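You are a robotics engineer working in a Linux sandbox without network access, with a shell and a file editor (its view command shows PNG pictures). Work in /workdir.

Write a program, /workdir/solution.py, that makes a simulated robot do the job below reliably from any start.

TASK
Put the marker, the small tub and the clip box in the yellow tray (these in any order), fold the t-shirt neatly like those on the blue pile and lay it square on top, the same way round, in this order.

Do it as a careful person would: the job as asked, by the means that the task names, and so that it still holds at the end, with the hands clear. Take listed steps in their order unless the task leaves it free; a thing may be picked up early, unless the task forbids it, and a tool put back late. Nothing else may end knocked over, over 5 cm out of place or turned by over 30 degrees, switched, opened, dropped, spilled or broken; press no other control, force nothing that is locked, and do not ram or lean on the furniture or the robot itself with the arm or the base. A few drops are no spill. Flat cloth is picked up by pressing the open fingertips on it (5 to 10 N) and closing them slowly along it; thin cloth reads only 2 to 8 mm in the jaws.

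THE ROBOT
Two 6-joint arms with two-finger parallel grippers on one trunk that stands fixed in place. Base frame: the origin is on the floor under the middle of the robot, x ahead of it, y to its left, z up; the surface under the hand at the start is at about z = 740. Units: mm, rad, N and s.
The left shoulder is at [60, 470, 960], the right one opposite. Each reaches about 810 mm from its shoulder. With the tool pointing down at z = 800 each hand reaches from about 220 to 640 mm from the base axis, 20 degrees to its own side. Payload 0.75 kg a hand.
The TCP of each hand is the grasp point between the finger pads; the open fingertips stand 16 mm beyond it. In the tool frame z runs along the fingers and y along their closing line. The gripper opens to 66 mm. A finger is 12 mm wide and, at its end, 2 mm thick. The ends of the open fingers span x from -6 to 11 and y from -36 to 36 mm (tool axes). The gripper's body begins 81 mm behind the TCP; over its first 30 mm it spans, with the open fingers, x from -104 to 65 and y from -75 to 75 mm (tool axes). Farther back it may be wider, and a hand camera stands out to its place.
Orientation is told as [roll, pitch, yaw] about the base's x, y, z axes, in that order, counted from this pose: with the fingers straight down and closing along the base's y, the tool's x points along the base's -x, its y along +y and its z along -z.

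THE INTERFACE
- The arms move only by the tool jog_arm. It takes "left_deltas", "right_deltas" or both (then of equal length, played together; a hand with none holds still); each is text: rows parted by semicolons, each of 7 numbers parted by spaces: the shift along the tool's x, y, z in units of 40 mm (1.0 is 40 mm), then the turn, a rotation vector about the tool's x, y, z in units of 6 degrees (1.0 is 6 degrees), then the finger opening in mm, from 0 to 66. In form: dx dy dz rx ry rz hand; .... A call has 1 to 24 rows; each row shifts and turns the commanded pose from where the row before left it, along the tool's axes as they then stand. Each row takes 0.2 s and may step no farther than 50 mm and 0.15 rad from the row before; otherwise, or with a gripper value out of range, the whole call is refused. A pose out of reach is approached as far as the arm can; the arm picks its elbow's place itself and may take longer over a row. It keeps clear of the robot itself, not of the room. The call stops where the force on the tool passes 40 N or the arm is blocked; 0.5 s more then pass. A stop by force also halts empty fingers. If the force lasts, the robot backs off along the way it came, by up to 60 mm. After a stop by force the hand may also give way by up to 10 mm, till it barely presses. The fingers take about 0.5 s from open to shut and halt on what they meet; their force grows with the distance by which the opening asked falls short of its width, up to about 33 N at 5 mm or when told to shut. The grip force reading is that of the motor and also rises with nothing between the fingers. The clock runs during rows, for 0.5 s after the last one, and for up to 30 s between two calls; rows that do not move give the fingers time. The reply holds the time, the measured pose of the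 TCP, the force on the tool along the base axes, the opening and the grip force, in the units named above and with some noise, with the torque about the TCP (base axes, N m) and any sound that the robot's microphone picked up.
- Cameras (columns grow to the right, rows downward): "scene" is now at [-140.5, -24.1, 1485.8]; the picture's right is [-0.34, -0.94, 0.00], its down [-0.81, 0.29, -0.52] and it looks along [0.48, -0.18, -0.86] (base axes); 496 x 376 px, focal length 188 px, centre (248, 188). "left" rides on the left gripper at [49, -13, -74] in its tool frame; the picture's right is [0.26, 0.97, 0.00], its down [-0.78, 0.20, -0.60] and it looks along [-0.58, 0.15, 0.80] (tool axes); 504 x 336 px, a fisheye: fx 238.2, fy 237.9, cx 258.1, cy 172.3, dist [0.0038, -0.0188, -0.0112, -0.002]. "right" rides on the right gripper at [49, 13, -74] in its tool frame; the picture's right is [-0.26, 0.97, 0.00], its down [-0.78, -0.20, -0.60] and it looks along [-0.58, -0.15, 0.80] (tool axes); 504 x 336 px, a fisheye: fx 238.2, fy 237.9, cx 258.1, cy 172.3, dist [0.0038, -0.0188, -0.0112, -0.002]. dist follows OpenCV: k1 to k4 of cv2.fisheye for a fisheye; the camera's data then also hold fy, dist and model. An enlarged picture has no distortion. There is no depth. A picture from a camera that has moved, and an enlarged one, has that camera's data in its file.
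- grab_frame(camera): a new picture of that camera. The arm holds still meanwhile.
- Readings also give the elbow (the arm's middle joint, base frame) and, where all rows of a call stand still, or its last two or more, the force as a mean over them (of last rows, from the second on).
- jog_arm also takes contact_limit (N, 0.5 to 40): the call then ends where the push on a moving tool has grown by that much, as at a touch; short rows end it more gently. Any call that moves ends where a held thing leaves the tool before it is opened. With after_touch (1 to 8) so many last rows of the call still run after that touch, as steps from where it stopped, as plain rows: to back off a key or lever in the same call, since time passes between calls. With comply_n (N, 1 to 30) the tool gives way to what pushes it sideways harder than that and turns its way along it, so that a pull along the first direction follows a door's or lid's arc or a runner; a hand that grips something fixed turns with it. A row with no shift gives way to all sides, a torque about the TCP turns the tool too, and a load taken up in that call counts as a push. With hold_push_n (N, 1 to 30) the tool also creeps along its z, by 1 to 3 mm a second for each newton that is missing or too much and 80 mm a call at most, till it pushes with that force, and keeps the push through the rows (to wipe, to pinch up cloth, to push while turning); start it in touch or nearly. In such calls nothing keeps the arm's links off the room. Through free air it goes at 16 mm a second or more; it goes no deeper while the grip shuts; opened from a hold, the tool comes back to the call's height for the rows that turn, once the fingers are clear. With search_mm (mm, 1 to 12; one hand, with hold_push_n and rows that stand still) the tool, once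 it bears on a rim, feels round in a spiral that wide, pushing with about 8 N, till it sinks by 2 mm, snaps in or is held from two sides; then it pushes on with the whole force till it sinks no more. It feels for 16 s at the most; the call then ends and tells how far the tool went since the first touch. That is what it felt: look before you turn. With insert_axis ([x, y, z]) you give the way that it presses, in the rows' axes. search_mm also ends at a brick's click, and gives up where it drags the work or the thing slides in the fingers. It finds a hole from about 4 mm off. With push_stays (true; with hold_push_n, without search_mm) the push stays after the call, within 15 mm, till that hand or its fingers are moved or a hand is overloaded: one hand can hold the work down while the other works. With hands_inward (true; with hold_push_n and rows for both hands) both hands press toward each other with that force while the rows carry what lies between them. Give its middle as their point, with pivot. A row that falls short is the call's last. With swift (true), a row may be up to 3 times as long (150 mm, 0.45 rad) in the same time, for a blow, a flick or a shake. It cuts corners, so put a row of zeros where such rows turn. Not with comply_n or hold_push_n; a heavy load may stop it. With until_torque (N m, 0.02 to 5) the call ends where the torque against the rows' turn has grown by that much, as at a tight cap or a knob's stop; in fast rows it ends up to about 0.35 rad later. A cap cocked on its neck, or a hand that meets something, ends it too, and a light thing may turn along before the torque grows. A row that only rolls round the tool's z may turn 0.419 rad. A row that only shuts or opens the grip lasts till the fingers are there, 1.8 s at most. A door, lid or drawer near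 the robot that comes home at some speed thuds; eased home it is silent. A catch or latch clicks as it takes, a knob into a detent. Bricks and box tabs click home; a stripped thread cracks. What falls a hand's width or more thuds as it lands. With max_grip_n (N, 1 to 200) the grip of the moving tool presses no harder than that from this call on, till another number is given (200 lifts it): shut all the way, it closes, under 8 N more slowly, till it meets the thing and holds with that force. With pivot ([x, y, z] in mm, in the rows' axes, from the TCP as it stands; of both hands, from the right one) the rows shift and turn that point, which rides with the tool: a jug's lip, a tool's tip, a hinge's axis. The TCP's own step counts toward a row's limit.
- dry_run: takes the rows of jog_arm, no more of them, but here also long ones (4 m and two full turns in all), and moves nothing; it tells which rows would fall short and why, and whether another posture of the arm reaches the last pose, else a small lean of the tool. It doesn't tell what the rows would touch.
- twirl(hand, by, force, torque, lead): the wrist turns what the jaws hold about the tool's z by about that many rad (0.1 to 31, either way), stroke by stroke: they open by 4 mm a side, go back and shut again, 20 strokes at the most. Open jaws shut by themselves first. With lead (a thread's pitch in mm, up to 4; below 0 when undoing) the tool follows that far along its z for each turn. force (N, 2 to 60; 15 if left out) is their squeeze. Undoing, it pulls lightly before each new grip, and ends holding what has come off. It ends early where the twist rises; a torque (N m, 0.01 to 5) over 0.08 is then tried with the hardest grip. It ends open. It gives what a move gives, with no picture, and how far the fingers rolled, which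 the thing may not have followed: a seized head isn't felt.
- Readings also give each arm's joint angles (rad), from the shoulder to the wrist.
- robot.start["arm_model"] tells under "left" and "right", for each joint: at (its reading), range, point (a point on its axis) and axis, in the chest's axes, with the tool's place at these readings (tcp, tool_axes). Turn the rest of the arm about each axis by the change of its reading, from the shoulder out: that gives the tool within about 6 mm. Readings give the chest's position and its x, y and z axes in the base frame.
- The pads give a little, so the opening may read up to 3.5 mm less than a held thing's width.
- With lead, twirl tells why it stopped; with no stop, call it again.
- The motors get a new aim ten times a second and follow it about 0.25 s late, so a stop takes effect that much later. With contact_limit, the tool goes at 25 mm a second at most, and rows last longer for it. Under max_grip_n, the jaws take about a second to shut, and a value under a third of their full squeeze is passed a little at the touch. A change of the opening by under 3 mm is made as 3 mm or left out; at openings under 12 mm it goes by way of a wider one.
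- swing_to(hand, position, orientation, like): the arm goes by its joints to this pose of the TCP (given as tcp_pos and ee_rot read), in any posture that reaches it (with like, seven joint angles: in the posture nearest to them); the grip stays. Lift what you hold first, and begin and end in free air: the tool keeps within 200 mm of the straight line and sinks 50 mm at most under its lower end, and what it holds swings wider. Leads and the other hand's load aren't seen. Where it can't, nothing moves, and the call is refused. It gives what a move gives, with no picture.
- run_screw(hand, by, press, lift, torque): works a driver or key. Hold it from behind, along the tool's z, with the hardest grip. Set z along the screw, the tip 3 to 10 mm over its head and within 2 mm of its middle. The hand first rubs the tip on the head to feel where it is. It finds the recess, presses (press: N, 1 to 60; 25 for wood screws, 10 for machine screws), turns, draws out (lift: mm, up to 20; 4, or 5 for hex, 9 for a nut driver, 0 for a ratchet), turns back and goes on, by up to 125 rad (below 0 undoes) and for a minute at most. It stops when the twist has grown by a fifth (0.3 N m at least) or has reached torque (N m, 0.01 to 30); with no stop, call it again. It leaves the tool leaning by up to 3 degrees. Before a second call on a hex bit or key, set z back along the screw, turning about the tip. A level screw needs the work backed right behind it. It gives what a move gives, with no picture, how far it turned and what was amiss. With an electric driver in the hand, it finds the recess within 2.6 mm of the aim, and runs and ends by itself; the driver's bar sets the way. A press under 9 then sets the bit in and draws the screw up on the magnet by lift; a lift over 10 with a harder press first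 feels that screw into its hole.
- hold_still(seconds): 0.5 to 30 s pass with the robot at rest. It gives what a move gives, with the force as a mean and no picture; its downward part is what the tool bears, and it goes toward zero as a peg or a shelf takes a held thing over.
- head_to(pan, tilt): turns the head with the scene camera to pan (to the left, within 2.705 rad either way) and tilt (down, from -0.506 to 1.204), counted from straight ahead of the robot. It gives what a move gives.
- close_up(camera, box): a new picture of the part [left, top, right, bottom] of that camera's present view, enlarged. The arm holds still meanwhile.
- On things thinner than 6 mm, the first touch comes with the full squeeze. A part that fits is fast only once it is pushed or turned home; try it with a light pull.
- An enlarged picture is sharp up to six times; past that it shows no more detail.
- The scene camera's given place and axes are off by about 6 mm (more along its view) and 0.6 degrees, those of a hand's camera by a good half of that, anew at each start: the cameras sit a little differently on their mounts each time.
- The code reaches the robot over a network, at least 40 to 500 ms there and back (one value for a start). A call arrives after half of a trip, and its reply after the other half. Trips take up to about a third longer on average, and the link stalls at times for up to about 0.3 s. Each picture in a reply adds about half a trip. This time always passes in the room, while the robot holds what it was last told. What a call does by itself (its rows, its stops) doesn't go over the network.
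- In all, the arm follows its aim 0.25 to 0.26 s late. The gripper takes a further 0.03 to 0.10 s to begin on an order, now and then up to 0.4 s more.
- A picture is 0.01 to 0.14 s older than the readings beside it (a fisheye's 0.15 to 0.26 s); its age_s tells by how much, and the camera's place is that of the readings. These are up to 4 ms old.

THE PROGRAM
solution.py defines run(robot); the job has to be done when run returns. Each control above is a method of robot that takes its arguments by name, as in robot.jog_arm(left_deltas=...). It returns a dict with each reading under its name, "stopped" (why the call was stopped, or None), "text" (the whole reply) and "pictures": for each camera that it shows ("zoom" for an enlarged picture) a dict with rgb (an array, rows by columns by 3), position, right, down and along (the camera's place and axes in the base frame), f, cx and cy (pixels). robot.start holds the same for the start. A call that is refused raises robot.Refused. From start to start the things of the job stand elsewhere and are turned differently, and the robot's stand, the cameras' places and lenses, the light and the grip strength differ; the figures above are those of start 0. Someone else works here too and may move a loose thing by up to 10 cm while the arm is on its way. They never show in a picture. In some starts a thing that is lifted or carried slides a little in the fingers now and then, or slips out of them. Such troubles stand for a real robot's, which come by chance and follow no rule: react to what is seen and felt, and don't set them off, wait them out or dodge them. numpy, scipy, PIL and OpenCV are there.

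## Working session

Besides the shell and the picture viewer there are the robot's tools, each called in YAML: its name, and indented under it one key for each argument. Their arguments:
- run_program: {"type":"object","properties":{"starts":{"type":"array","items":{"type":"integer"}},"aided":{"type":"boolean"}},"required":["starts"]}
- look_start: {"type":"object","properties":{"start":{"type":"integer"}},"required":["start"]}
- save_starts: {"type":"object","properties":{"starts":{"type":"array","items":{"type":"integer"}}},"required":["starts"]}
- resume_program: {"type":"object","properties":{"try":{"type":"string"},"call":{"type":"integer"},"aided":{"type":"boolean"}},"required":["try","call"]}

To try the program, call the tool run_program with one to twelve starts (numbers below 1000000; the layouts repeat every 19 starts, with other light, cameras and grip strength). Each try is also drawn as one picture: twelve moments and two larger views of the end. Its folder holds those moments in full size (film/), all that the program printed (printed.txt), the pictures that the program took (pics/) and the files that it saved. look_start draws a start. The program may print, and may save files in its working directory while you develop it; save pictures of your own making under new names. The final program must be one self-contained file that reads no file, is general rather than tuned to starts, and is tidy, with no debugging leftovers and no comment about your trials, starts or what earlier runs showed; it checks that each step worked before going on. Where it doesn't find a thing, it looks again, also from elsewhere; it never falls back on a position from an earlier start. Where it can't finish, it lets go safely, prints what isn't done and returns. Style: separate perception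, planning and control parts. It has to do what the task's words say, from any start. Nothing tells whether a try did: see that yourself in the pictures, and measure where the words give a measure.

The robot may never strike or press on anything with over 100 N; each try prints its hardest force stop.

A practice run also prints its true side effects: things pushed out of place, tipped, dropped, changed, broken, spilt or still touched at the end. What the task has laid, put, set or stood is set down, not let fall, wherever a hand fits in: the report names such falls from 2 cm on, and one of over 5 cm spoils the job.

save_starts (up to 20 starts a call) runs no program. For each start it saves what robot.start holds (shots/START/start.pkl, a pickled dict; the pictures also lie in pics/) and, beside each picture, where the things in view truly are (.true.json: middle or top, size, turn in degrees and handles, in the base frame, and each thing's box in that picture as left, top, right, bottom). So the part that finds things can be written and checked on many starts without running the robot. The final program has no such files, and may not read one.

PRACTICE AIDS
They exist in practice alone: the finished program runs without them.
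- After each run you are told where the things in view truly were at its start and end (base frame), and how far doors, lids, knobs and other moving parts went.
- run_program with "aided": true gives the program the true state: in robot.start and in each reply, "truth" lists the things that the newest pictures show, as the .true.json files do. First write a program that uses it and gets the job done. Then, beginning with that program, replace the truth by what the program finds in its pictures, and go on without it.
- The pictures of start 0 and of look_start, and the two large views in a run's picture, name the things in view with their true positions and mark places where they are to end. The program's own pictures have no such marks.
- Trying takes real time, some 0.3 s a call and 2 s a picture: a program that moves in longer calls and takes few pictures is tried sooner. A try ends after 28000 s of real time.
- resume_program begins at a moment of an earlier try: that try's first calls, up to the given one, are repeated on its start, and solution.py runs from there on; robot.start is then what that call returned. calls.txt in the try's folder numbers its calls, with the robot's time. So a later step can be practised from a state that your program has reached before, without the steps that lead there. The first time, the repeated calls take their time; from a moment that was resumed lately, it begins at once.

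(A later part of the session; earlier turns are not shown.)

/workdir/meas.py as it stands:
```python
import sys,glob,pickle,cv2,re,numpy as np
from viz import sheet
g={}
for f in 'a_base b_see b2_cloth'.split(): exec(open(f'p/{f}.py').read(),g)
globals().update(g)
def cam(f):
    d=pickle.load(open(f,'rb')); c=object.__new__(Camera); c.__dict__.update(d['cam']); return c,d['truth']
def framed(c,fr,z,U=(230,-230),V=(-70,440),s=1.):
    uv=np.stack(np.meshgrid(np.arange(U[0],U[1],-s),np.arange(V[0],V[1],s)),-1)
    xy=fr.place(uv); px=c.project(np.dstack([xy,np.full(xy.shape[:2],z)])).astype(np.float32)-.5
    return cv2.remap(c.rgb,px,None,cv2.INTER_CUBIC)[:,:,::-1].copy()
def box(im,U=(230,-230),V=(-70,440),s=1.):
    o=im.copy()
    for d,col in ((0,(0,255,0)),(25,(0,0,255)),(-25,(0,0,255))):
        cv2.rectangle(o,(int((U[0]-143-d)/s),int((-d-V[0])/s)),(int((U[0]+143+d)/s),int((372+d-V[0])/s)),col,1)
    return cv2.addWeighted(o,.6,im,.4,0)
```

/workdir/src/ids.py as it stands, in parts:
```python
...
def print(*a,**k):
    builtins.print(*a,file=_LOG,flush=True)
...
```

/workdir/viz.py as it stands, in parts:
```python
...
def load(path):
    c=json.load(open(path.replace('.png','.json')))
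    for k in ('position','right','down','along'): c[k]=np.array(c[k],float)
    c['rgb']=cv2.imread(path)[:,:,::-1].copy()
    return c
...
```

```bash
cd /workdir && ls runs/019_start7 runs/019_start7/pics && cat runs/019_start7/printed.txt | head -30 && cut -c1-260 runs/019_start7/log.txt
```

```text
runs/019_start7:
calls.txt
film
film.png
log.txt
m01_cal.pkl
m02_zoom_pile.pkl
m03_top_B1.png
m04_mhang.png
m05_mid_cross.png
m06_zoom_cross.pkl
m07_zoom_pile.pkl
m08_mid_both.png
m09_zoom_both.pkl
m10_hang.png
m11_rev.png
m12_mid_laid.png
m13_zoom_laid.pkl
m14_mid_final.png
m15_zoom_final.pkl
pics
printed.txt
solution.py

runs/019_start7/pics:
000_left.json
000_left.png
000_right.json
000_right.png
000_scene.json
000_scene.png
005_scene.json
005_scene.png
006_zoom.json
006_zoom.png
007_zoom.json
007_zoom.png
008_zoom.json
008_zoom.png
009_zoom.json
009_zoom.png
012_left.json
012_left.png
013_right.json
013_right.png
017_left.json
017_left.png
018_right.json
018_right.png
021_left.json
021_left.png
022_right.json
022_right.png
026_left.json
026_left.png
027_right.json
027_right.png
030_left.json
030_left.png
031_right.json
031_right.png
035_left.json
035_left.png
036_right.json
036_right.png
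039_left.json
039_left.png
040_right.json
040_right.png
043_zoom.json
043_zoom.png
044_zoom.json
044_zoom.png
045_zoom.json
045_zoom.png
049_left.json
049_left.png
058_zoom.json
058_zoom.png
064_left.json
064_left.png
075_zoom.json
075_zoom.png
080_left.json
080_left.png
100_zoom.json
100_zoom.png
122_zoom.json
122_zoom.png
123_zoom.json
123_zoom.png
137_zoom.json
137_zoom.png
144_zoom.json
144_zoom.png
156_zoom.json
156_zoom.png
157_zoom.json
157_zoom.png
173_zoom.json
173_zoom.png
175_zoom.json
175_zoom.png
177_zoom.json
177_zoom.png
182_zoom.json
182_zoom.png
  #9 t=10.2 r=11 n=5 {'swift': True} L[345. 405. 981.] e[-5.  5. -4.] a[0. 1. 1.] F[-3.  0. -2.] w66.1 R[ 347. -402.  985.] e[-3. -2.  0.] a[-0.  1. -0.] F[-3. -0. -1.] w66.1 
  #10 t=11.3 r=11 n=2 {} L[347. 402. 980.] e[-3.  2. -5.] a[ 0.  1. -0.] F[-4.  2. -1.] w66.1 R[ 350. -399.  984.] e[-0.  1. -1.] a[-0.  1.  0.] F[-4. -2. -2.] w66.1 
  #13 t=13.2 r=16 n=3 {'swift': True} L[552. 303. 982.] e[ 2.  3. -3.] a[ 0.  1. -0.] F[-10.   3.  -2.] w66.1 R[ 552. -301.  983.] e[ 2. -1. -2.] a[-0.  1.  0.] F[-8. -2. -3.] w66.1 
  #14 t=14.2 r=17 n=2 {} L[552. 303. 982.] e[ 2.  3. -3.] a[ 0.  1. -0.] F[-9.  4. -4.] w66.1 R[ 552. -301.  983.] e[ 2. -1. -2.] a[-0.  1.  0.] F[-6. -2. -2.] w66.1 
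  #17 t=16.3 r=20 n=5 {'swift': True} L[551. 301. 981.] e[ 1.  1. -4.] a[0. 1. 1.] F[ 1. -1.  1.] w66.1 R[ 552. -301.  977.] e[ 2. -1. -8.] a[-1.  1. -1.] F[1. 0. 0.] w66.1 
  #18 t=17.4 r=21 n=2 {} L[551. 301. 981.] e[ 1.  1. -4.] a[0. 1. 0.] F[ 1. -0.  1.] w66.1 R[ 552. -301.  977.] e[ 2. -1. -8.] a[-1.  1. -1.] F[-0. -0. -1.] w66.1 
  #21 t=18.8 r=24 n=2 {'swift': True} L[570. 172. 962.] e[  0.   2. -23.] a[ 2.  3. -1.] F[ 8. -6.  2.] w66.1 R[ 570. -172.  962.] e[  0.  -2. -23.] a[-2.  3.  0.] F[8. 5. 0.] w66.1 
  #22 t=19.8 r=25 n=2 {} L[571. 171. 962.] e[  1.   1. -23.] a[ 1.  3. -0.] F[ 9. -6.  0.] w66.1 R[ 571. -172.  963.] e[  1.  -2. -22.] a[-2.  3. -0.] F[8. 4. 1.] w66.1 
  #25 t=21.6 r=29 n=4 {'swift': True} L[334. 150. 972.] e[  4.  -0. -13.] a[ 1.  1. -0.] F[ 5. -6.  1.] w66.1 R[ 333. -150.  973.] e[  3.   0. -12.] a[-1.  1.  0.] F[4. 5. 0.] w66.1 
  #26 t=22.6 r=30 n=2 {} L[332. 150. 971.] e[  2.   0. -14.] a[ 1.  1. -0.] F[ 4. -6.  0.] w66.1 R[ 330. -150.  973.] e[  0.  -0. -12.] a[-1.  1.  0.] F[4. 4. 0.] w66.1 
  #29 t=24.3 r=33 n=3 {'swift': True} L[448. 300. 938.] e[-2. -0. -2.] a[ 0.  1. -0.] F[-7.  3. -2.] w66.1 R[ 449. -298.  936.] e[-1.  2. -4.] a[-0.  1.  0.] F[-7. -3. -2.] w66.1 
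  #30 t=25.4 r=34 n=2 {} L[448. 300. 938.] e[-2. -0. -2.] a[ 0.  1. -0.] F[-6.  2. -2.] w66.1 R[ 449. -298.  936.] e[-1.  2. -4.] a[-0.  1.  0.] F[-6. -3. -1.] w66.1 
  #33 t=27.2 r=38 n=3 {'swift': True} L[645. 401. 959.] e[-5.  1. -6.] a[0. 2. 0.] F[-8.  0. -2.] w66.1 R[ 646. -401.  965.] e[-4. -1. -0.] a[-0.  2. -0.] F[-7.  0. -0.] w66.1 
  #34 t=28.2 r=39 n=2 {} L[645. 401. 959.] e[-5.  1. -6.] a[0. 2. 0.] F[-8.  0. -0.] w66.1 R[ 648. -400.  965.] e[-2. -0.  0.] a[-0.  1. -0.] F[-5. -0. -1.] w66.1 
  #37 t=35.9 r=60 n=3 {'swift': True} L[344. 479. 972.] e[ 4. -1. -8.] a[-0.  1. -0.] F[ 3. -0.  0.] w66.1 R[ 346. -479.  975.] e[ 6.  1. -5.] a[0. 1. 0.] F[3. 0. 1.] w66.1 
cal True 60.04767632484436
PILE [([534.0, -762.0, 769.0], -97.0), ([550.0, -763.0, 749.0], -100.0)]
  #41 t=38.0 r=63 n=4 {'swift': True} L[500. 235. 898.] e[-2.  3. -2.] a[1. 1. 1.] F[-6.  4. -2.] w66.1 
  #42 t=39.0 r=63 n=2 {} L[502. 232. 810.] e[0. 0. 5.] a[0. 0. 0.] F[ 2. -0.  1.] w66.1 
  #43 t=39.9 r=64 n=1 {} L[502. 232. 804.] e[-0.  0. -1.] a[0. 0. 0.] F[ 2. -0.  2.] w66.1 
  #45 t=41.3 r=66 n=3 {} L[502. 232. 755.] e[ 0.  0. -1.] a[ 0.  0. -0.] F[ 2. -1.  2.] w66.1 
  #46 t=42.9 r=67 n=1 {'max_grip_n': 15} L[501. 232. 753.] e[-1.  0. -3.] a[ 0.  0. -0.] F[ 2. -1.  6.] w49.0 
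  #47 t=45.1 r=70 n=8 {} L[369. 281. 777.] e[-1.  1. -1.] a[ 0. -0.  0.] F[ 1. -1.  1.] w49.0 
  #48 t=47.0 r=72 n=7 {'contact_limit': 4} L[371. 279. 757.] e[0. 0. 0.] a[-0. -1. -0.] F[-0.  0.  5.] w49.0 stopped in row 7 (left hand): the force on the tool changed by as much as was asked; the commanded pose now lies on the row's line, as far along as the
  #49 t=48.7 r=74 n=2 {} L[371. 279. 757.] e[ 0. -0.  0.] a[-0. -1. -0.] F[ 0. -1.  0.] w63.0 
  #50 t=51.2 r=76 n=9 {} L[301. 518. 945.] e[ 1. -2. -5.] a[-1.  1. -1.] F[ 2.  1. -1.] w63.0 
  #52 t=53.4 r=78 n=5 {'swift': True} L[497. 105. 906.] e[ 0. -0.  6.] a[ 0. -0. -0.] F[-9.  9. -3.] w66.1 
  #53 t=54.4 r=79 n=2 {} L[500. 102. 816.] e[ 3. -3. 11.] a[-0. -1. -0.] F[ 2. -0.  1.] w66.1 
  #54 t=55.3 r=79 n=1 {} L[495. 106. 802.] e[-2.  1. -3.] a[ 0.  0. -0.] F[ 3. -2.  0.] w66.1 
  #55 t=56.2 r=80 n=1 {} L[495. 106. 803.] e[-2.  1. -2.] a[0. 0. 0.] F[-8.  7. -0.] w66.1 
  #57 t=57.6 r=82 n=3 {} L[497. 105. 750.] e[-0.  0.  4.] a[-0. -0.  0.] F[ 1. -1.  1.] w66.1 
  #58 t=59.4 r=84 n=1 {'max_grip_n': 15} L[497. 106. 747.] e[-0.  1.  1.] a[-0. -0.  0.] F[-2.  2.  2.] w43.8 
  #59 t=61.9 r=87 n=9 {} L[367. 175. 773.] e[-1. -1.  5.] a[-0. -0.  0.] F[ 1. -0.  2.] w43.8 
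  #60 t=62.7 r=87 n=1 {} L[367. 176. 765.] e[-1.  0. -3.] a[ 0. -0. -0.] F[-0. -1.  2.] w43.8 
  #61 t=63.5 r=88 n=1 {} L[367. 177. 764.] e[-1.  1. -4.] a[ 0. -0. -0.] F[-2.  0.  1.] w43.8 
  #62 t=65.2 r=90 n=7 {'contact_limit': 4} L[368. 177. 751.] e[0. 0. 0.] a[ 0. -0. -0.] F[1. 0. 2.] w43.8 stopped in row 5 (left hand): the force on the tool changed by as much as was asked; the commanded pose now lies on the row's line, as far along as the to
  #63 t=66.5 r=91 n=2 {} L[368. 178. 751.] e[-0.  1.  0.] a[ 0.  0. -0.] F[ 1. -2.  0.] w57.7 
  #64 t=69.5 r=93 n=12 {} L[300. 520. 947.] e[-0. -0. -3.] a[-1.  2. -0.] F[ 1. -0. -3.] w57.7 
  #66 t=71.5 r=95 n=5 {'swift': True} L[572. 171. 912.] e[-3.  2. 12.] a[0. 1. 1.] F[-8.  6. -3.] w44.8 
  #67 t=72.5 r=96 n=2 {} L[573. 169. 822.] e[-2.  0. 17.] a[-0.  0.  0.] F[ 2. -2.  2.] w44.8 
  #68 t=73.4 r=97 n=1 {} L[574. 169. 802.] e[-1.  0. -3.] a[0. 0. 0.] F[-2.  1.  2.] w44.8 
  #70 t=75.0 r=99 n=4 {} L[574. 170. 741.] e[-1.  1. -3.] a[1. 1. 0.] F[-11.   6.   7.] w44.4 
  #71 t=77.1 r=101 n=1 {'max_grip_n': 15} L[578. 169. 740.] e[ 3.  0. -4.] a[0. 0. 0.] F[-2.  2.  6.] w17.1 
  #72 t=79.9 r=105 n=11 {} L[312. 221. 760.] e[ 6. -1. -6.] a[ 0. -0.  0.] F[ 1. -0.  2.] w17.1 
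  #73 t=80.8 r=106 n=1 {} L[304. 225. 756.] e[ -2.   3. -10.] a[ 1.  0. -0.] F[ 2. -2. -2.] w17.1 
  #74 t=81.7 r=107 n=1 {} L[303. 224. 761.] e[-3.  3. -5.] a[1. 1. 0.] F[ 2. -3. -4.] w17.1 
  #75 t=84.0 r=110 n=7 {'contact_limit': 4} L[304. 223. 744.] e[0. 0. 0.] a[-1. -0.  0.] F[ 2. -1.  1.] w17.1 stopped in row 7 (left hand): the force on the tool changed by as much as was asked; the commanded pose now lies on the row's line, as far along as th
  #76 t=85.3 r=111 n=2 {} L[303. 223. 745.] e[-1.  1.  0.] a[-0. -0.  0.] F[-0.  0. -2.] w31.1 
  #77 t=88.3 r=114 n=12 {} L[296. 515. 944.] e[-4. -5. -6.] a[-2.  1. -0.] F[-0.  0. -3.] w31.1 
  #78 t=90.1 r=115 n=6 {} L[349. 325. 799.] e[ 3. -4.  9.] a[-1. -1.  0.] F[0. 0. 2.] w31.1 
  #79 t=91.0 r=116 n=1 {} L[346. 329. 789.] e[ 0.  0. -1.] a[-0. -0.  0.] F[ 2. -0.  3.] w31.1 
  #80 t=91.8 r=117 n=1 {} L[340. 332. 748.] e[-6.  3. -2.] a[ 0.  1. -0.] F[-4.  2.  4.] w31.1 
  #81 t=92.8 r=119 n=1 {'max_grip_n': 200} L[340. 332. 746.] e[-5.  3. -4.] a[0. 0. 0.] F[-3.  2.  4.] w2.4 
  #82 t=97.9 r=126 n=21 {} L[653. 456. 747.] e[-7.  1. -5.] a[-0.  2. -0.] F[-6.  0. -0.] w2.4 
  #83 t=99.7 r=129 n=2 {} L[653. 456. 749.] e[-7.  1. -3.] a[-0.  2. -0.] F[-10.   1.   1.] w30.4 
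  #84 t=101.0 r=130 n=3 {} L[649. 456. 834.] e[ -6.   1. -26.] a[-0.  2. -0.] F[11.  0. -1.] w39.5 
{'name': 'yellow tray', 'centre': [761.0, 458.0, 755.0], 'size': [220.0, 150.0, 30.0], 'yaw': 0.0, 'tilt': 0, 'foot_top_z': [740.0, 770.0]}
  #86 t=102.6 r=132 n=4 {'swift': True} L[341. 486. 964.] e[  1.   6. -16.] a[-0.  1.  1.] F[ 4. -0.  0.] w39.5 R[ 339. -481.  974.] e[-1. -1. -6.] a[-0.  1.  0.] F[-0. -1.  0.] w66.1 
## ready call 86 t 102.6 {'centre': [543.0, -171.0, 757.0], 'corners': [[378.0, -31.0, 749.0], [291.0, -436.0, 742.0], [769.0, -450.0, 742.0], [664.0, 1.0, 742.0]], 'top_z': 820.0, 'own_corners': [[769.0, -450.0, 742.0], [291.0, -436.0, 742.0], [457.0, 14.0, 7
VARIANT 1 -168 0
tilts {'left': (array([ 1.1, -1.3]), np.float64(0.0)), 'right': (array([-7.1,  3. ]), np.float64(0.0))}
  #87 t=104.6 r=134 n=6 {'swift': True} L[413.  -4. 876.] e[-7.  4.  6.] a[1. 1. 0.] F[-6.  8. -2.] w55.6 R[ 334. -405.  869.] e[-0. -2. -1.] a[-0.  0.  0.] F[ 0. -1.  2.] w56.0 
  #88 t=105.8 r=143 n=3 {} L[415.  -7. 782.] e[-5.  1.  7.] a[ 0.  0. -0.] F[1. 0. 1.] w55.6 R[ 333. -405.  776.] e[-1. -2.  1.] a[-0.  0.  0.] F[1. 1. 2.] w56.0 
  #89 t=106.7 r=157 n=1 {} L[418.  -7. 770.] e[-2.  1. -5.] a[ 0.  0. -0.] F[-2.  3.  1.] w55.6 
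  #90 t=107.5 r=164 n=1 {} L[419.  -7. 770.] e[-1.  1. -5.] a[ 0.  0. -0.] F[ 1. -2.  1.] w55.6 
  #91 t=108.5 r=173 n=2 {} L[420.  -8. 744.] e[0. 0. 2.] a[-0. -0. -0.] F[-5.  7.  4.] w55.6 R[ 334. -405.  744.] e[-0. -2.  2.] a[-0.  0.  0.] F[-2. -0. 14.] w55.6 
  #92 t=109.8 r=188 n=3 {'hold_push_n': 10, 'insert_axis': [-0.05233595621668569, 4.944300437690329e-18, 0.9986295342535383]} L[423. -11. 744.] e[ 3. -3.  2.] a[-1. -1. -0.] F[-8. 10. 10.] w55.6 R[ 334. -405.  744.] e[-0. -2.  2.] a[-0.  0.  0.] F[ 0. -1. 13.]
  #93 t=115.6 r=314 n=2 {'hold_push_n': 10, 'insert_axis': [-0.05233595621668569, 4.944300437690329e-18, 0.9986295342535383]} L[425. -15. 743.] e[ 2. -4. -0.] a[-1. -1. -0.] F[ 5. -9. 13.] w4.9 R[ 334. -404.  744.] e[ 0.  1. -0.] a[-0.  0.  0.] F[ 1.  2. 13.] 
  #94 t=117.0 r=348 n=4 {} L[418.  -5. 770.] e[ -7.  10. -28.] a[2. 1. 0.] F[ 6. -8. -2.] w4.5 R[ 324. -406.  787.] e[-10.  -2. -12.] a[-0.  2.  0.] F[ 0.  0. -3.] w4.2 
PINCH [('left', 4.5, 21.3), ('right', 4.2, 8.8)]
  #97 t=121.5 r=443 n=10 {'swift': True} L[ 491.  171. 1398.] e[ 11. -16. -22.] a[ 2.  3. -1.] F[ 2. -5. -1.] w4.5 R[ 495. -340. 1400.] e[ 15.   8. -20.] a[-1.  4.  1.] F[ 1.  3. -1.] w4.2 
  #98 t=126.7 r=636 n=23 {} L[299. 357. 843.] e[-1. -5.  3.] a[-1.  0. -0.] F[ 0. -7.  2.] w4.5 R[ 296. -167.  844.] e[-4.  5.  4.] a[0. 0. 0.] F[-1.  6.  1.] w4.2 
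  #99 t=130.2 r=679 n=14 {} L[680. 348. 777.] e[-5. -7.  2.] a[-0.  1. -1.] F[-1. -2.  1.] w4.2 R[ 668. -153.  758.] e[-9.  7. -2.] a[-1.  2.  1.] F[-10.  -2.   2.] w4.2 
  #100 t=131.4 r=693 n=2 {} L[682. 354. 776.] e[-3. -1.  1.] a[0. 1. 0.] F[-2. -0.  2.] w40.2 R[ 673. -158.  758.] e[-4.  2. -2.] a[-1.  1. -0.] F[-10.  -5.   2.] w40.2 
  #101 t=132.8 r=706 n=3 {} L[671. 356. 876.] e[ -6.  -1. -29.] a[1. 4. 0.] F[-3.  0. -2.] w40.2 R[ 658. -170.  861.] e[ -3.  -2. -29.] a[-1.  3.  0.] F[ 8.  4. -2.] w40.2 
  #102 t=134.5 r=710 n=5 {'swift': True} L[346. 476. 971.] e[ 6. -4. -9.] a[0. 1. 0.] F[4. 0. 1.] w40.2 R[ 344. -475.  974.] e[ 4.  5. -6.] a[0. 1. 0.] F[ 4. -0.  1.] w40.2 
## B1 call 104 t 134.5 {'centre': [446.0, 114.0, 730.0], 'corners': [[250.0, 375.0, 742.0], [263.0, -271.0, 744.0], [669.0, -213.0, 742.0], [714.0, 348.0, 753.0]], 'top_z': 778.0, 'own_corners': [[263.0, -271.0, 744.0], [660.0, -181.0, 758.0], [697.0, 335.0, 7
FIND [366.9 421.9] 102.8 0.76
M {'left': array([623.5, 104.9]), 'right': array([262.7,  22.9])} {'left': np.float64(2.8028577629403486), 'right': np.float64(12.802857762940349)}
tilts {'left': (array([31.7,  1.6]), np.float64(0.0)), 'right': (array([0., 0.]), np.float64(0.0))}
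  #105 t=137.0 r=714 n=6 {'swift': True} L[618. 109. 867.] e[-5.  4. -3.] a[0. 2. 0.] F[-7.  7. -0.] w56.3 R[262.  20. 868.] e[-0. -3. -2.] a[-1.  0. -0.] F[-3. -6.  0.] w56.0 
  #106 t=138.2 r=716 n=3 {} L[622. 107. 770.] e[-1.  2.  2.] a[0. 1. 1.] F[ 1. -1.  1.] w56.3 R[262.  23. 770.] e[-1. -0.  2.] a[-0.  0. -0.] F[1. 2. 1.] w56.0 
  #107 t=139.1 r=717 n=1 {} L[624. 105. 768.] e[ 1.  1. -0.] a[ 0.  0. -0.] F[ 2. -1.  2.] w56.3 
  #108 t=140.1 r=721 n=2 {} L[624. 106. 747.] e[1. 1. 5.] a[ 0. -0. -0.] F[-6.  5.  6.] w56.3 R[261.  22. 745.] e[-2. -1.  3.] a[-0.  0. -0.] F[0. 2. 2.] w56.0 
  #109 t=141.3 r=733 n=3 {'hold_push_n': 10, 'insert_axis': [0.27353955367446914, -2.506270424449185e-19, 0.9618607547539927]} L[627. 104. 747.] e[ 3. -1.  5.] a[ 0. -1. -0.] F[-9.  6. 12.] w56.3 R[262.  24. 743.] e[-1.  1.  1.] a[ 0. -0. -0.] F[ 1.  0. 17.] w
  #110 t=147.2 r=832 n=2 {'hold_push_n': 10, 'insert_axis': [0.27353955367446914, -2.506270424449185e-19, 0.9618607547539927]} L[631. 101. 747.] e[ 5. -4. -0.] a[-0. -2. -1.] F[-3.  1. 13.] w3.5 R[262.  24. 743.] e[ 0.  0. -0.] a[ 0. -0. -0.] F[-0. -5. 13.] w4
  #111 t=148.6 r=855 n=4 {} L[620. 109. 764.] e[-11.   8. -38.] a[ 2.  2. -0.] F[10. -8. -3.] w3.5 R[256.  13. 770.] e[ -6. -11. -28.] a[-3.  1. -0.] F[ 1.  3. -3.] w4.2 
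PINCH [('left', 3.5, 27.8), ('right', 4.2, 9.5)]
  #114 t=155.8 r=976 n=24 {} L[ 244.  413. 1178.] e[ 4. -2. -2.] a[-0.  0. -0.] F[ 2. -1.  3.] w3.5 R[ 243.   52. 1165.] e[  3.   7. -15.] a[-2.  1. -0.] F[3. 8. 5.] w3.8 
  #115 t=156.8 r=989 n=2 {} L[ 242.  413. 1177.] e[ 2. -2. -3.] a[ 0.  0. -0.] F[ 4. -1.  3.] w3.5 R[ 241.   51. 1164.] e[  1.   6. -16.] a[-2.  1.  0.] F[2. 8. 4.] w3.8 
## mhang call 116 t 156.8 {'centre': [233.0, 238.0, 1015.0], 'corners': [[165.0, 428.0, 886.0], [215.0, -16.0, 1037.0], [266.0, 15.0, 1105.0], [260.0, 462.0, 919.0]], 'top_z': 1202.0, 'own_corners': [[260.0, 69.0, 894.0], [224.0, 374.0, 885.0], [230.0, 453.0, 
  #117 t=159.8 r=1039 n=11 {} L[299. 413. 882.] e[-1. -2.  2.] a[-0. -1. -1.] F[ 1. -2.  2.] w3.5 R[298.  42. 882.] e[-2. -3.  2.] a[-1.  0. -0.] F[-1. -1.  0.] w3.8 
  #118 t=162.7 r=1088 n=11 {} L[583. 414. 766.] e[-7. -1. -2.] a[-0.  0. -1.] F[-8.  1.  1.] w3.5 R[585.  44. 770.] e[-5. -1.  2.] a[-1.  1.  0.] F[1. 2. 1.] w4.2 
  #119 t=164.4 r=1111 n=2 {} L[584. 414. 765.] e[-6. -1. -3.] a[-0.  0. -1.] F[-2.  0.  1.] w21.3 R[586.  42. 768.] e[-4. -3. -0.] a[-1.  1.  0.] F[-1. -0.  2.] w22.0 
  #120 t=165.8 r=1125 n=4 {} L[584. 415. 862.] e[ -6.  -0. -26.] a[ 0.  3. -1.] F[-2. -0. -3.] w21.3 R[585.  40. 849.] e[ -5.  -5. -39.] a[-3.  3. -0.] F[ 0.  1. -3.] w22.0 
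  #121 t=168.0 r=1128 n=7 {'swift': True} L[344. 479. 974.] e[ 4. -1. -6.] a[-0.  0. -0.] F[ 5. -0.  0.] w21.3 R[ 338. -482.  973.] e[-2. -2. -7.] a[-0.  1.  0.] F[ 5. -0.  0.] w22.0 
## cross call 122 t 168.0 {'centre': [444.0, 227.0, 747.0], 'corners': [[348.0, 502.0, 742.0], [349.0, -75.0, 746.0], [606.0, 0.0, 764.0], [589.0, 470.0, 762.0]], 'top_z': 775.0, 'own_corners': [[344.0, 35.0, 741.0], [298.0, 391.0, 742.0], [350.0, 481.0, 753.0
FOLD [[100, 396], [120, 398], [140, 400], [160, 405], [180, 410]]
  #123 t=169.5 r=1130 n=3 {'swift': True} R[ 497. -647.  906.] e[-5.  5. -4.] a[ 0.  1. -0.] F[-5.  2. -1.] w65.8 
  #124 t=170.8 r=1131 n=3 {} R[ 501. -650.  806.] e[-2.  2.  1.] a[ 0.  0. -0.] F[ 1. -0.  1.] w65.8 
  #125 t=171.8 r=1132 n=2 {} R[ 502. -650.  780.] e[-1.  1.  2.] a[ 0.  0. -0.] F[0. 0. 5.] w65.8 
  #126 t=173.2 r=1134 n=4 {'hold_push_n': 8, 'insert_axis': [0.0, 0.0, 0.999999999]} R[ 502. -651.  777.] e[-0.  0. -1.] a[ 0.  0. -0.] F[-2.  0.  9.] w65.5 
  #128 t=180.1 r=1161 n=27 {'hold_push_n': 8, 'insert_axis': [0.0, 0.0, 0.999999999]} R[404. -39. 777.] e[ 5. -6. -0.] a[-0. -0. -0.] F[ -5. -11.   8.] w64.8 
  #129 t=181.3 r=1169 n=3 {} R[397. -38. 870.] e[ -8.   1. -27.] a[-3.  2. -0.] F[ 1.  0. -2.] w65.8 
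  #131 t=183.7 r=1171 n=4 {'swift': True} L[340. 480. 974.] e[ 0. -0. -6.] a[-0.  1. -0.] F[ 2.  0. -0.] w21.3 R[ 344. -478.  974.] e[ 4.  2. -6.] a[-0.  1.  0.] F[ 3. -0.  0.] w65.8 
PILE [([425.0, -153.0, 769.0], -103.0), ([440.0, -150.0, 749.0], -105.0)]
## both call 133 t 183.7 {'centre': [444.0, 231.0, 748.0], 'corners': [[297.0, 24.0, 762.0], [602.0, -2.0, 765.0], [589.0, 470.0, 762.0], [348.0, 502.0, 742.0]], 'top_z': 783.0, 'own_corners': [[342.0, 56.0, 743.0], [298.0, 391.0, 742.0], [350.0, 481.0, 753.0]
tilts {'right': (array([16.9,  3.6]), np.float64(0.0)), 'left': (array([22.5,  0. ]), np.float64(0.024826258842169935))}
  #134 t=186.6 r=1175 n=8 {'swift': True} R[319.  94. 869.] e[-1. -5. -1.] a[-1.  1. -0.] F[ -3. -10.  -0.] w55.6 L[595. 100. 864.] e[-4.  1. -6.] a[0. 0. 0.] F[-9.  8. -0.] w55.6 
  #135 t=187.8 r=1176 n=3 {} R[319.  96. 772.] e[-1. -3.  4.] a[-1.  0.  0.] F[0. 2. 2.] w55.6 L[595.  98. 769.] e[-4. -1.  1.] a[ 0.  0. -0.] F[-2.  2.  1.] w55.6 
  #136 t=188.7 r=1182 n=1 {} R[320.  97. 764.] e[-0. -2. -4.] a[-0.  0. -0.] F[-2. -6.  2.] w55.6 L[598. 100. 763.] e[-1.  1. -5.] a[ 0.  0. -0.] F[-10.   7.   1.] w55.6 
  #137 t=189.5 r=1189 n=1 {} R[320.  99. 763.] e[ 0. -0. -5.] a[ 0.  0. -0.] F[-2. -3.  0.] w55.6 L[599. 100. 768.] e[0. 1. 0.] a[0. 0. 0.] F[-9.  8.  1.] w55.6 
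  #138 t=190.7 r=1199 n=2 {} R[321. 101. 747.] e[1. 2. 5.] a[ 1. -0.  0.] F[ 0. -1.  4.] w55.6 L[600.  99. 747.] e[ 1. -0.  5.] a[-0. -0.  0.] F[ 2. -2.  2.] w55.6 
  #139 t=192.1 r=1211 n=3 {'hold_push_n': 10, 'insert_axis': [-0.045798866912170964, -2.338369214569365e-18, 0.9989506808277498]} R[323. 105. 747.] e[3. 6. 5.] a[ 1. -1.  0.] F[ -4. -10.  11.] w56.0 L[605.  96. 745.] e[ 6. -3.  3.] a[-1. -1. -0.] F[-11.   8.  
  #140 t=194.5 r=1255 n=2 {'hold_push_n': 10, 'insert_axis': [-0.045798866912170964, -2.338369214569365e-18, 0.9989506808277498]} R[328. 108. 746.] e[ 5.  3. -1.] a[ 2. -1.  0.] F[-1. -0. 12.] w4.2 L[610.  95. 744.] e[ 5. -1. -1.] a[-1. -1. -0.] F[-11.   8.  1
  #141 t=196.0 r=1274 n=4 {} R[324.  97. 767.] e[ -4. -11. -34.] a[-2.  0. -0.] F[ 4. 11. -2.] w4.2 L[601. 103. 764.] e[ -9.   8. -36.] a[2. 2. 0.] F[10. -8. -2.] w5.6 
PINCH [('right', 4.2, 27.9), ('left', 5.6, 28.6)]
  #144 t=203.0 r=1364 n=22 {} L[ 415.  186. 1313.] e[ 13.  -8. -17.] a[ 2.  1. -0.] F[ 1. -1. -4.] w5.2 R[ 506.  -62. 1307.] e[  8.  12. -23.] a[-1.  2.  0.] F[-0.  1. -2.] w3.8 
  #145 t=205.6 r=1400 n=9 {} L[ 295.  -28. 1323.] e[ 9.  1. -1.] a[ 0. -1.  1.] F[ 3. -1.  2.] w4.9 R[ 559.  -85. 1321.] e[-4.  8. -3.] a[1. 1. 1.] F[-9. -3. -5.] w3.8 
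  #146 t=206.8 r=1416 n=3 {} L[ 295.  -29. 1322.] e[ 9. -0. -2.] a[ 0. -1.  1.] F[ 2.  1. -3.] w4.9 R[ 560.  -85. 1320.] e[-3.  8. -4.] a[1. 1. 1.] F[-8. -3. -6.] w3.8 
## hang call 147 t 206.8 {'centre': [427.0, -69.0, 1160.0], 'corners': [[277.0, -129.0, 988.0], [603.0, -159.0, 1287.0], [524.0, 13.0, 1009.0], [288.0, 5.0, 1264.0]], 'top_z': 1356.0, 'own_corners': [[538.0, -82.0, 1208.0], [513.0, 8.0, 1015.0], [477.0, -109.0
  #148 t=210.4 r=1464 n=13 {} L[ 240. -261. 1066.] e[ 8.  2. -8.] a[ 1. -1.  1.] F[ 0.  9. -2.] w4.9 R[ 511. -322. 1058.] e[  2.   5. -16.] a[1. 2. 0.] F[8. 4. 4.] w3.8 
## rev call 149 t 210.4 {'centre': [373.0, -276.0, 911.0], 'corners': [[224.0, -308.0, 818.0], [584.0, -357.0, 1004.0], [455.0, -136.0, 780.0], [277.0, -182.0, 859.0]], 'top_z': 1081.0, 'own_corners': [[475.0, -314.0, 935.0], [461.0, -187.0, 817.0], [461.0, -1
  #150 t=214.5 r=1524 n=16 {} L[294.  23. 796.] e[ -3.   5. -15.] a[1. 0. 1.] F[ 4. -8.  0.] w4.5 R[567. -48. 806.] e[-6. -2. -5.] a[0. 1. 1.] F[-9. -6.  1.] w3.8 
## laid call 151 t 214.5 {'centre': [402.0, -143.0, 791.0], 'corners': [[225.0, -269.0, 791.0], [529.0, -327.0, 794.0], [618.0, -49.0, 819.0], [275.0, 25.0, 787.0]], 'top_z': 842.0, 'own_corners': [[517.0, -138.0, 785.0], [465.0, -158.0, 784.0], [461.0, -145.0
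  #152 t=215.9 r=1543 n=2 {} L[292.  25. 794.] e[ -4.   7. -17.] a[2. 0. 0.] F[ 3. -6. -2.] w21.7 R[570. -47. 808.] e[-4. -1. -3.] a[0. 1. 0.] F[-7. -7. -0.] w21.7 
  #153 t=217.6 r=1561 n=5 {} L[297.  41. 928.] e[ -4.   3. -23.] a[ 2.  1. -0.] F[-0.  1. -3.] w21.7 R[576. -29. 918.] e[ -2.  -3. -33.] a[-1.  2.  0.] F[ 4.  4. -1.] w21.7 
  #154 t=220.0 r=1566 n=9 {'swift': True} L[336. 477. 970.] e[ -4.  -3. -10.] a[-0.  1. -0.] F[ 0. -1. -3.] w21.7 R[ 346. -477.  975.] e[ 6.  3. -5.] a[1. 1. 1.] F[ 4. -1.  0.] w21.7 
## final call 155 t 220.0 {'centre': [401.0, -142.0, 790.0], 'corners': [[226.0, -271.0, 789.0], [530.0, -326.0, 795.0], [626.0, -25.0, 783.0], [285.0, 45.0, 793.0]], 'top_z': 817.0, 'own_corners': [[514.0, -136.0, 785.0], [465.0, -158.0, 784.0], [461.0, -145.
PILE [([425.0, -153.0, 769.0], -103.0), ([440.0, -150.0, 749.0], -105.0)]
```

```bash
cd /workdir && python3 - <<'E'
import json
for s in range(19):
    T=json.load(open(f'shots/{s}/pics/000_scene.true.json'))
    print(s,[(t['name'][:6],[round(v) for v in t['centre'][:2]],round(t.get('yaw',0))) for t in T['things'] if 'centre' in t])
print(json.dumps(json.load(open('shots/0/pics/000_scene.true.json')))[:3500])
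E
```

```text
0 [('marker', [644, 165], -50), ('small ', [491, 227], -79), ('clip b', [515, 84], -105), ('work t', [543, -171], 0), ('yellow', [347, 167], -89)]
1 [('marker', [595, 174], -111), ('small ', [504, 221], -73), ('clip b', [508, 70], -90), ('work t', [543, -171], 0), ('yellow', [355, 155], -85)]
2 [('marker', [660, 170], -77), ('small ', [513, 242], -73), ('clip b', [518, 136], -93), ('work t', [543, -171], 0), ('yellow', [356, 161], -94)]
3 [('marker', [569, 117], -92), ('small ', [494, 239], -80), ('clip b', [497, 126], -131), ('work t', [543, -171], 0), ('yellow', [346, 233], -90)]
4 [('marker', [609, 145], -73), ('small ', [504, 238], -73), ('clip b', [497, 127], -101), ('work t', [543, -171], 0), ('yellow', [362, 210], -90)]
5 [('marker', [654, 100], -79), ('small ', [512, 208], -58), ('clip b', [518, 118], -90), ('work t', [543, -171], 0), ('yellow', [372, 147], -89)]
6 [('marker', [624, 192], -71), ('small ', [505, 253], -78), ('clip b', [510, 139], -102), ('work t', [543, -171], 0), ('yellow', [365, 190], -90)]
7 [('marker', [575, 169], -88), ('small ', [502, 232], -48), ('clip b', [497, 105], -74), ('work t', [543, -171], 0), ('yellow', [344, 221], -91)]
8 [('marker', [607, 118], -75), ('small ', [510, 242], -72), ('clip b', [497, 83], -129), ('work t', [543, -171], 0), ('yellow', [351, 147], -90)]
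9 [('marker', [611, 139], -60), ('small ', [508, 205], -96), ('clip b', [517, 125], -87), ('work t', [543, -171], 0), ('yellow', [363, 180], -95)]
10 [('marker', [663, 112], -53), ('small ', [493, 211], -82), ('clip b', [498, 64], -114), ('work t', [543, -171], 0), ('yellow', [344, 156], -88)]
11 [('marker', [647, 130], -104), ('small ', [510, 251], -66), ('clip b', [512, 145], -102), ('work t', [543, -171], 0), ('yellow', [355, 179], -95)]
12 [('marker', [583, 180], -80), ('small ', [494, 215], -68), ('clip b', [510, 115], -120), ('work t', [543, -171], 0), ('yellow', [341, 148], -90)]
13 [('marker', [650, 169], -111), ('small ', [513, 242], -96), ('clip b', [493, 75], -129), ('work t', [543, -171], 0), ('yellow', [356, 181], -93)]
14 [('marker', [619, 189], -68), ('small ', [513, 254], -90), ('clip b', [504, 74], -117), ('work t', [543, -171], 0), ('yellow', [376, 238], -91)]
15 [('marker', [667, 120], -59), ('small ', [506, 234], -64), ('clip b', [488, 55], -92), ('work t', [543, -171], 0), ('yellow', [363, 238], -92)]
16 [('marker', [680, 152], -58), ('small ', [499, 218], -67), ('clip b', [495, 97], -104), ('work t', [543, -171], 0), ('yellow', [363, 206], -96)]
17 [('marker', [600, 191], -98), ('small ', [500, 204], -85), ('clip b', [504, 103], -138), ('work t', [543, -171], 0), ('yellow', [360, 189], -93)]
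18 [('marker', [638, 176], -93), ('small ', [515, 228], -81), ('clip b', [498, 129], -105), ('work t', [543, -171], 0), ('yellow', [364, 160], -82)]
{"time_s": 0.0, "things": [{"name": "marker", "centre": [644.0, 165.0, 750.0], "size": [120.0, 20.0, 20.0], "yaw": -50.0, "tilt": 0, "foot_top_z": [740.0, 760.0], "box": [156, 143, 174, 161]}, {"name": "yellow tray", "top": [347.0, 167.0, 744.0], "size": [210.0, 140.0], "yaw": -89.0}, {"name": "small tub", "centre": [491.0, 227.0, 763.0], "size": [52.0, 52.0, 47.0], "yaw": -79.0, "tilt": 0, "foot_top_z": [740.0, 787.0], "box": [146, 169, 162, 183]}, {"name": "clip box", "centre": [515.0, 84.0, 754.0], "size": [70.0, 45.0, 28.0], "yaw": -105.0, "tilt": 0, "foot_top_z": [740.0, 768.0], "box": [176, 159, 192, 171]}, {"name": "work t-shirt", "centre": [543.0, -171.0, 757.0], "corners": [[378.0, -31.0, 749.0], [291.0, -436.0, 742.0], [769.0, -450.0, 742.0], [664.0, 1.0, 742.0]], "top_z": 820.0, "own_corners": [[769.0, -450.0, 742.0], [291.0, -436.0, 742.0], [457.0, 14.0, 743.0], [637.0, -1.0, 741.0]], "lies_open": 0.49, "neck": [566.0, -48.0, 776.0], "box": [193, 111, 300, 180]}, {"name": "yellow tray", "centre": [347.0, 167.0, 755.0], "size": [220.0, 150.0, 30.0], "yaw": -89.0, "tilt": 0, "foot_top_z": [740.0, 770.0], "box": [144, 176, 201, 222]}]}
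```

View /workdir/runs/019_start7/film.png

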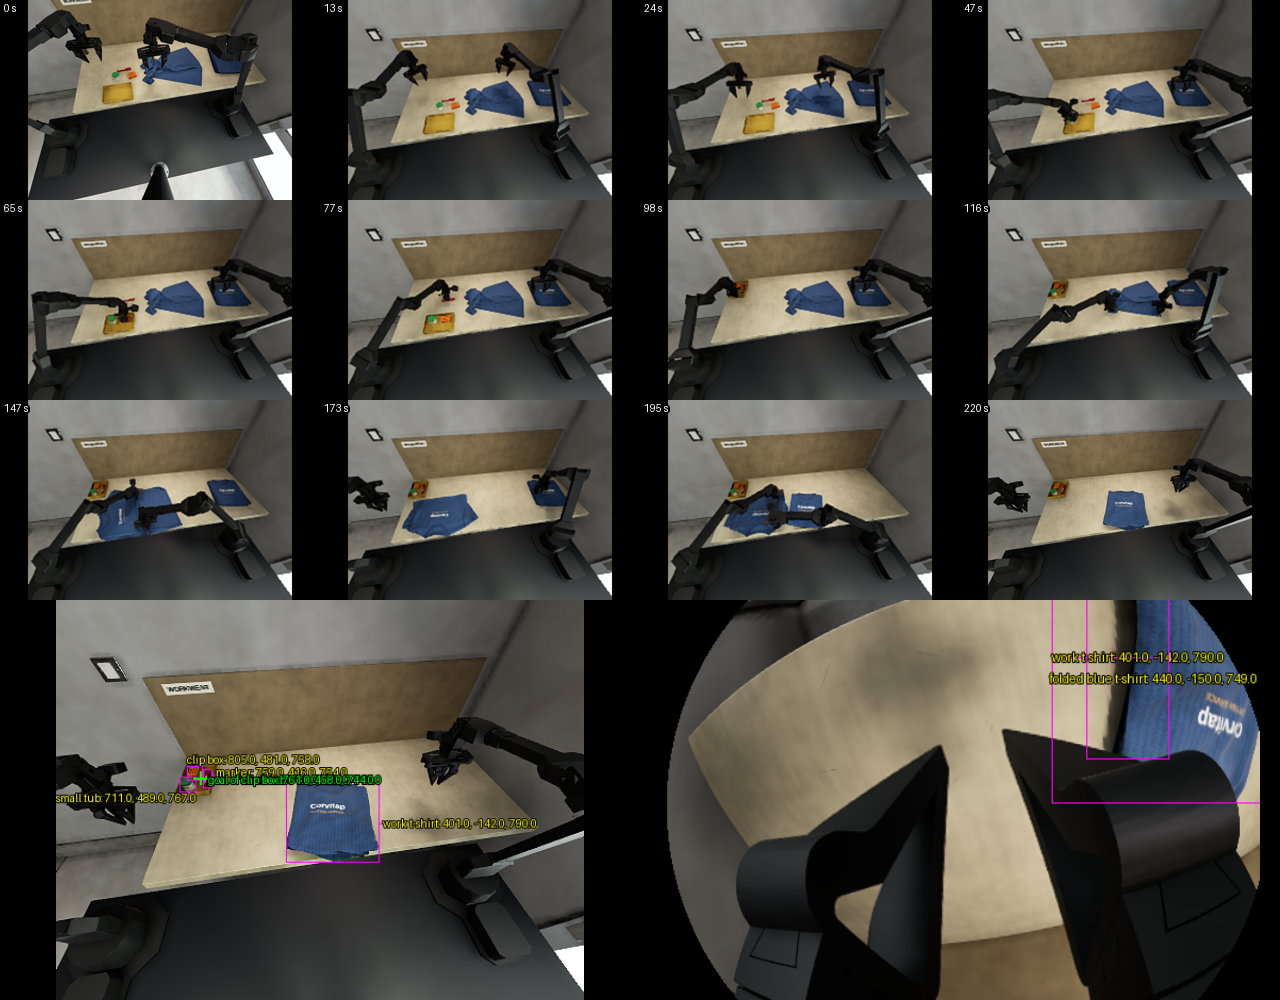

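```bash
cd /workdir && python3 tmp/m19.py > /dev/null; cat viz.py; cat runs/019_start7/printed.txt; tail -5 runs/019_start7/calls.txt | cut -c1-400; ls runs/019_start7/film
```

```text
import cv2, numpy as np, json, glob, os
def load(path):
    c=json.load(open(path.replace('.png','.json')))
    for k in ('position','right','down','along'): c[k]=np.array(c[k],float)
    c['rgb']=cv2.imread(path)[:,:,::-1].copy()
    return c
def project(c,P):
    d=np.asarray(P,float)-c['position']
    x,y,z=d@c['right'],d@c['down'],d@c['along']
    if c.get('model')=='fisheye':
        r=np.hypot(x,y)+1e-9; th=np.arctan2(r,z); k=c['dist']
        td=th*(1+k[0]*th**2+k[1]*th**4+k[2]*th**6+k[3]*th**8)
        u=c['cx']+c['f']*td*x/r; v=c['cy']+c['fy']*td*y/r
        bad=th>1.25
    else:
        bad=z<=1; z=np.where(bad,1,z)
        u=c['cx']+c['f']*x/z; v=c['cy']+c['f']*y/z
    return np.where(bad,-99,u),np.where(bad,-99,v)
def top(cams,z=740,X=(100,1050),Y=(-1100,600),s=1.25,grid=True):
    xs=np.arange(X[1],X[0],-s); ys=np.arange(Y[1],Y[0],-s)
    gx,gy=np.meshgrid(xs,ys,indexing='ij')
    P=np.stack([gx,gy,np.full_like(gx,z)],-1)
    out=np.zeros(gx.shape+(3,),np.uint8)
    for c in cams:
        u,v=project(c,P); h,w=c['rgb'].shape[:2]
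        im=cv2.remap(c['rgb'],(u-.5).astype(np.float32),(v-.5).astype(np.float32),cv2.INTER_CUBIC)
        ok=(u>1)&(v>1)&(u<w-1)&(v<h-1)
        out[ok]=im[ok]
    out=out[:,:,::-1].copy()
    if grid:
        o=out.copy()
        for x in range(-1000,1200,100):
            if X[0]<=x<=X[1]:
                r=int((X[1]-x)/s); cv2.line(o,(0,r),(o.shape[1],r),(0,0,255),1); cv2.putText(out,str(x),(0,r-2),0,.4,(0,0,255),1)
        for y in range(-1200,1200,100):
            if Y[0]<=y<=Y[1]:
                r=int((Y[1]-y)/s); cv2.line(o,(r,0),(r,o.shape[0]),(0,0,255),1); cv2.putText(out,str(y),(r+2,12),0,.4,(0,0,255),1)
        out=cv2.addWeighted(o,.25,out,.75,0)
    return out
def sheet(ims,cols=2,labels=None):
    h=max(i.shape[0] for i in ims); w=max(i.shape[1] for i in ims)
    rows=(len(ims)+cols-1)//cols
    out=np.zeros((rows*h,cols*w,3),np.uint8)
    for k,i in enumerate(ims):
        i=i.copy()
        if labels: cv2.putText(i,str(labels[k]),(5,i.shape[0]-8),0,.6,(0,255,255),2)
        out[k//cols*h:k//cols*h+i.shape[0],k%cols*w:k%cols*w+i.shape[1]]=i
    return out
151 214.6 s close_up
152 215.9 s jog_arm
153 217.6 s jog_arm
154 220.0 s jog_arm
155 220.2 s close_up
00_0s.png
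01_13s.png
02_24s.png
03_47s.png
04_65s.png
05_77s.png
06_98s.png
07_116s.png
08_147s.png
09_173s.png
10_195s.png
11_220s.png
```

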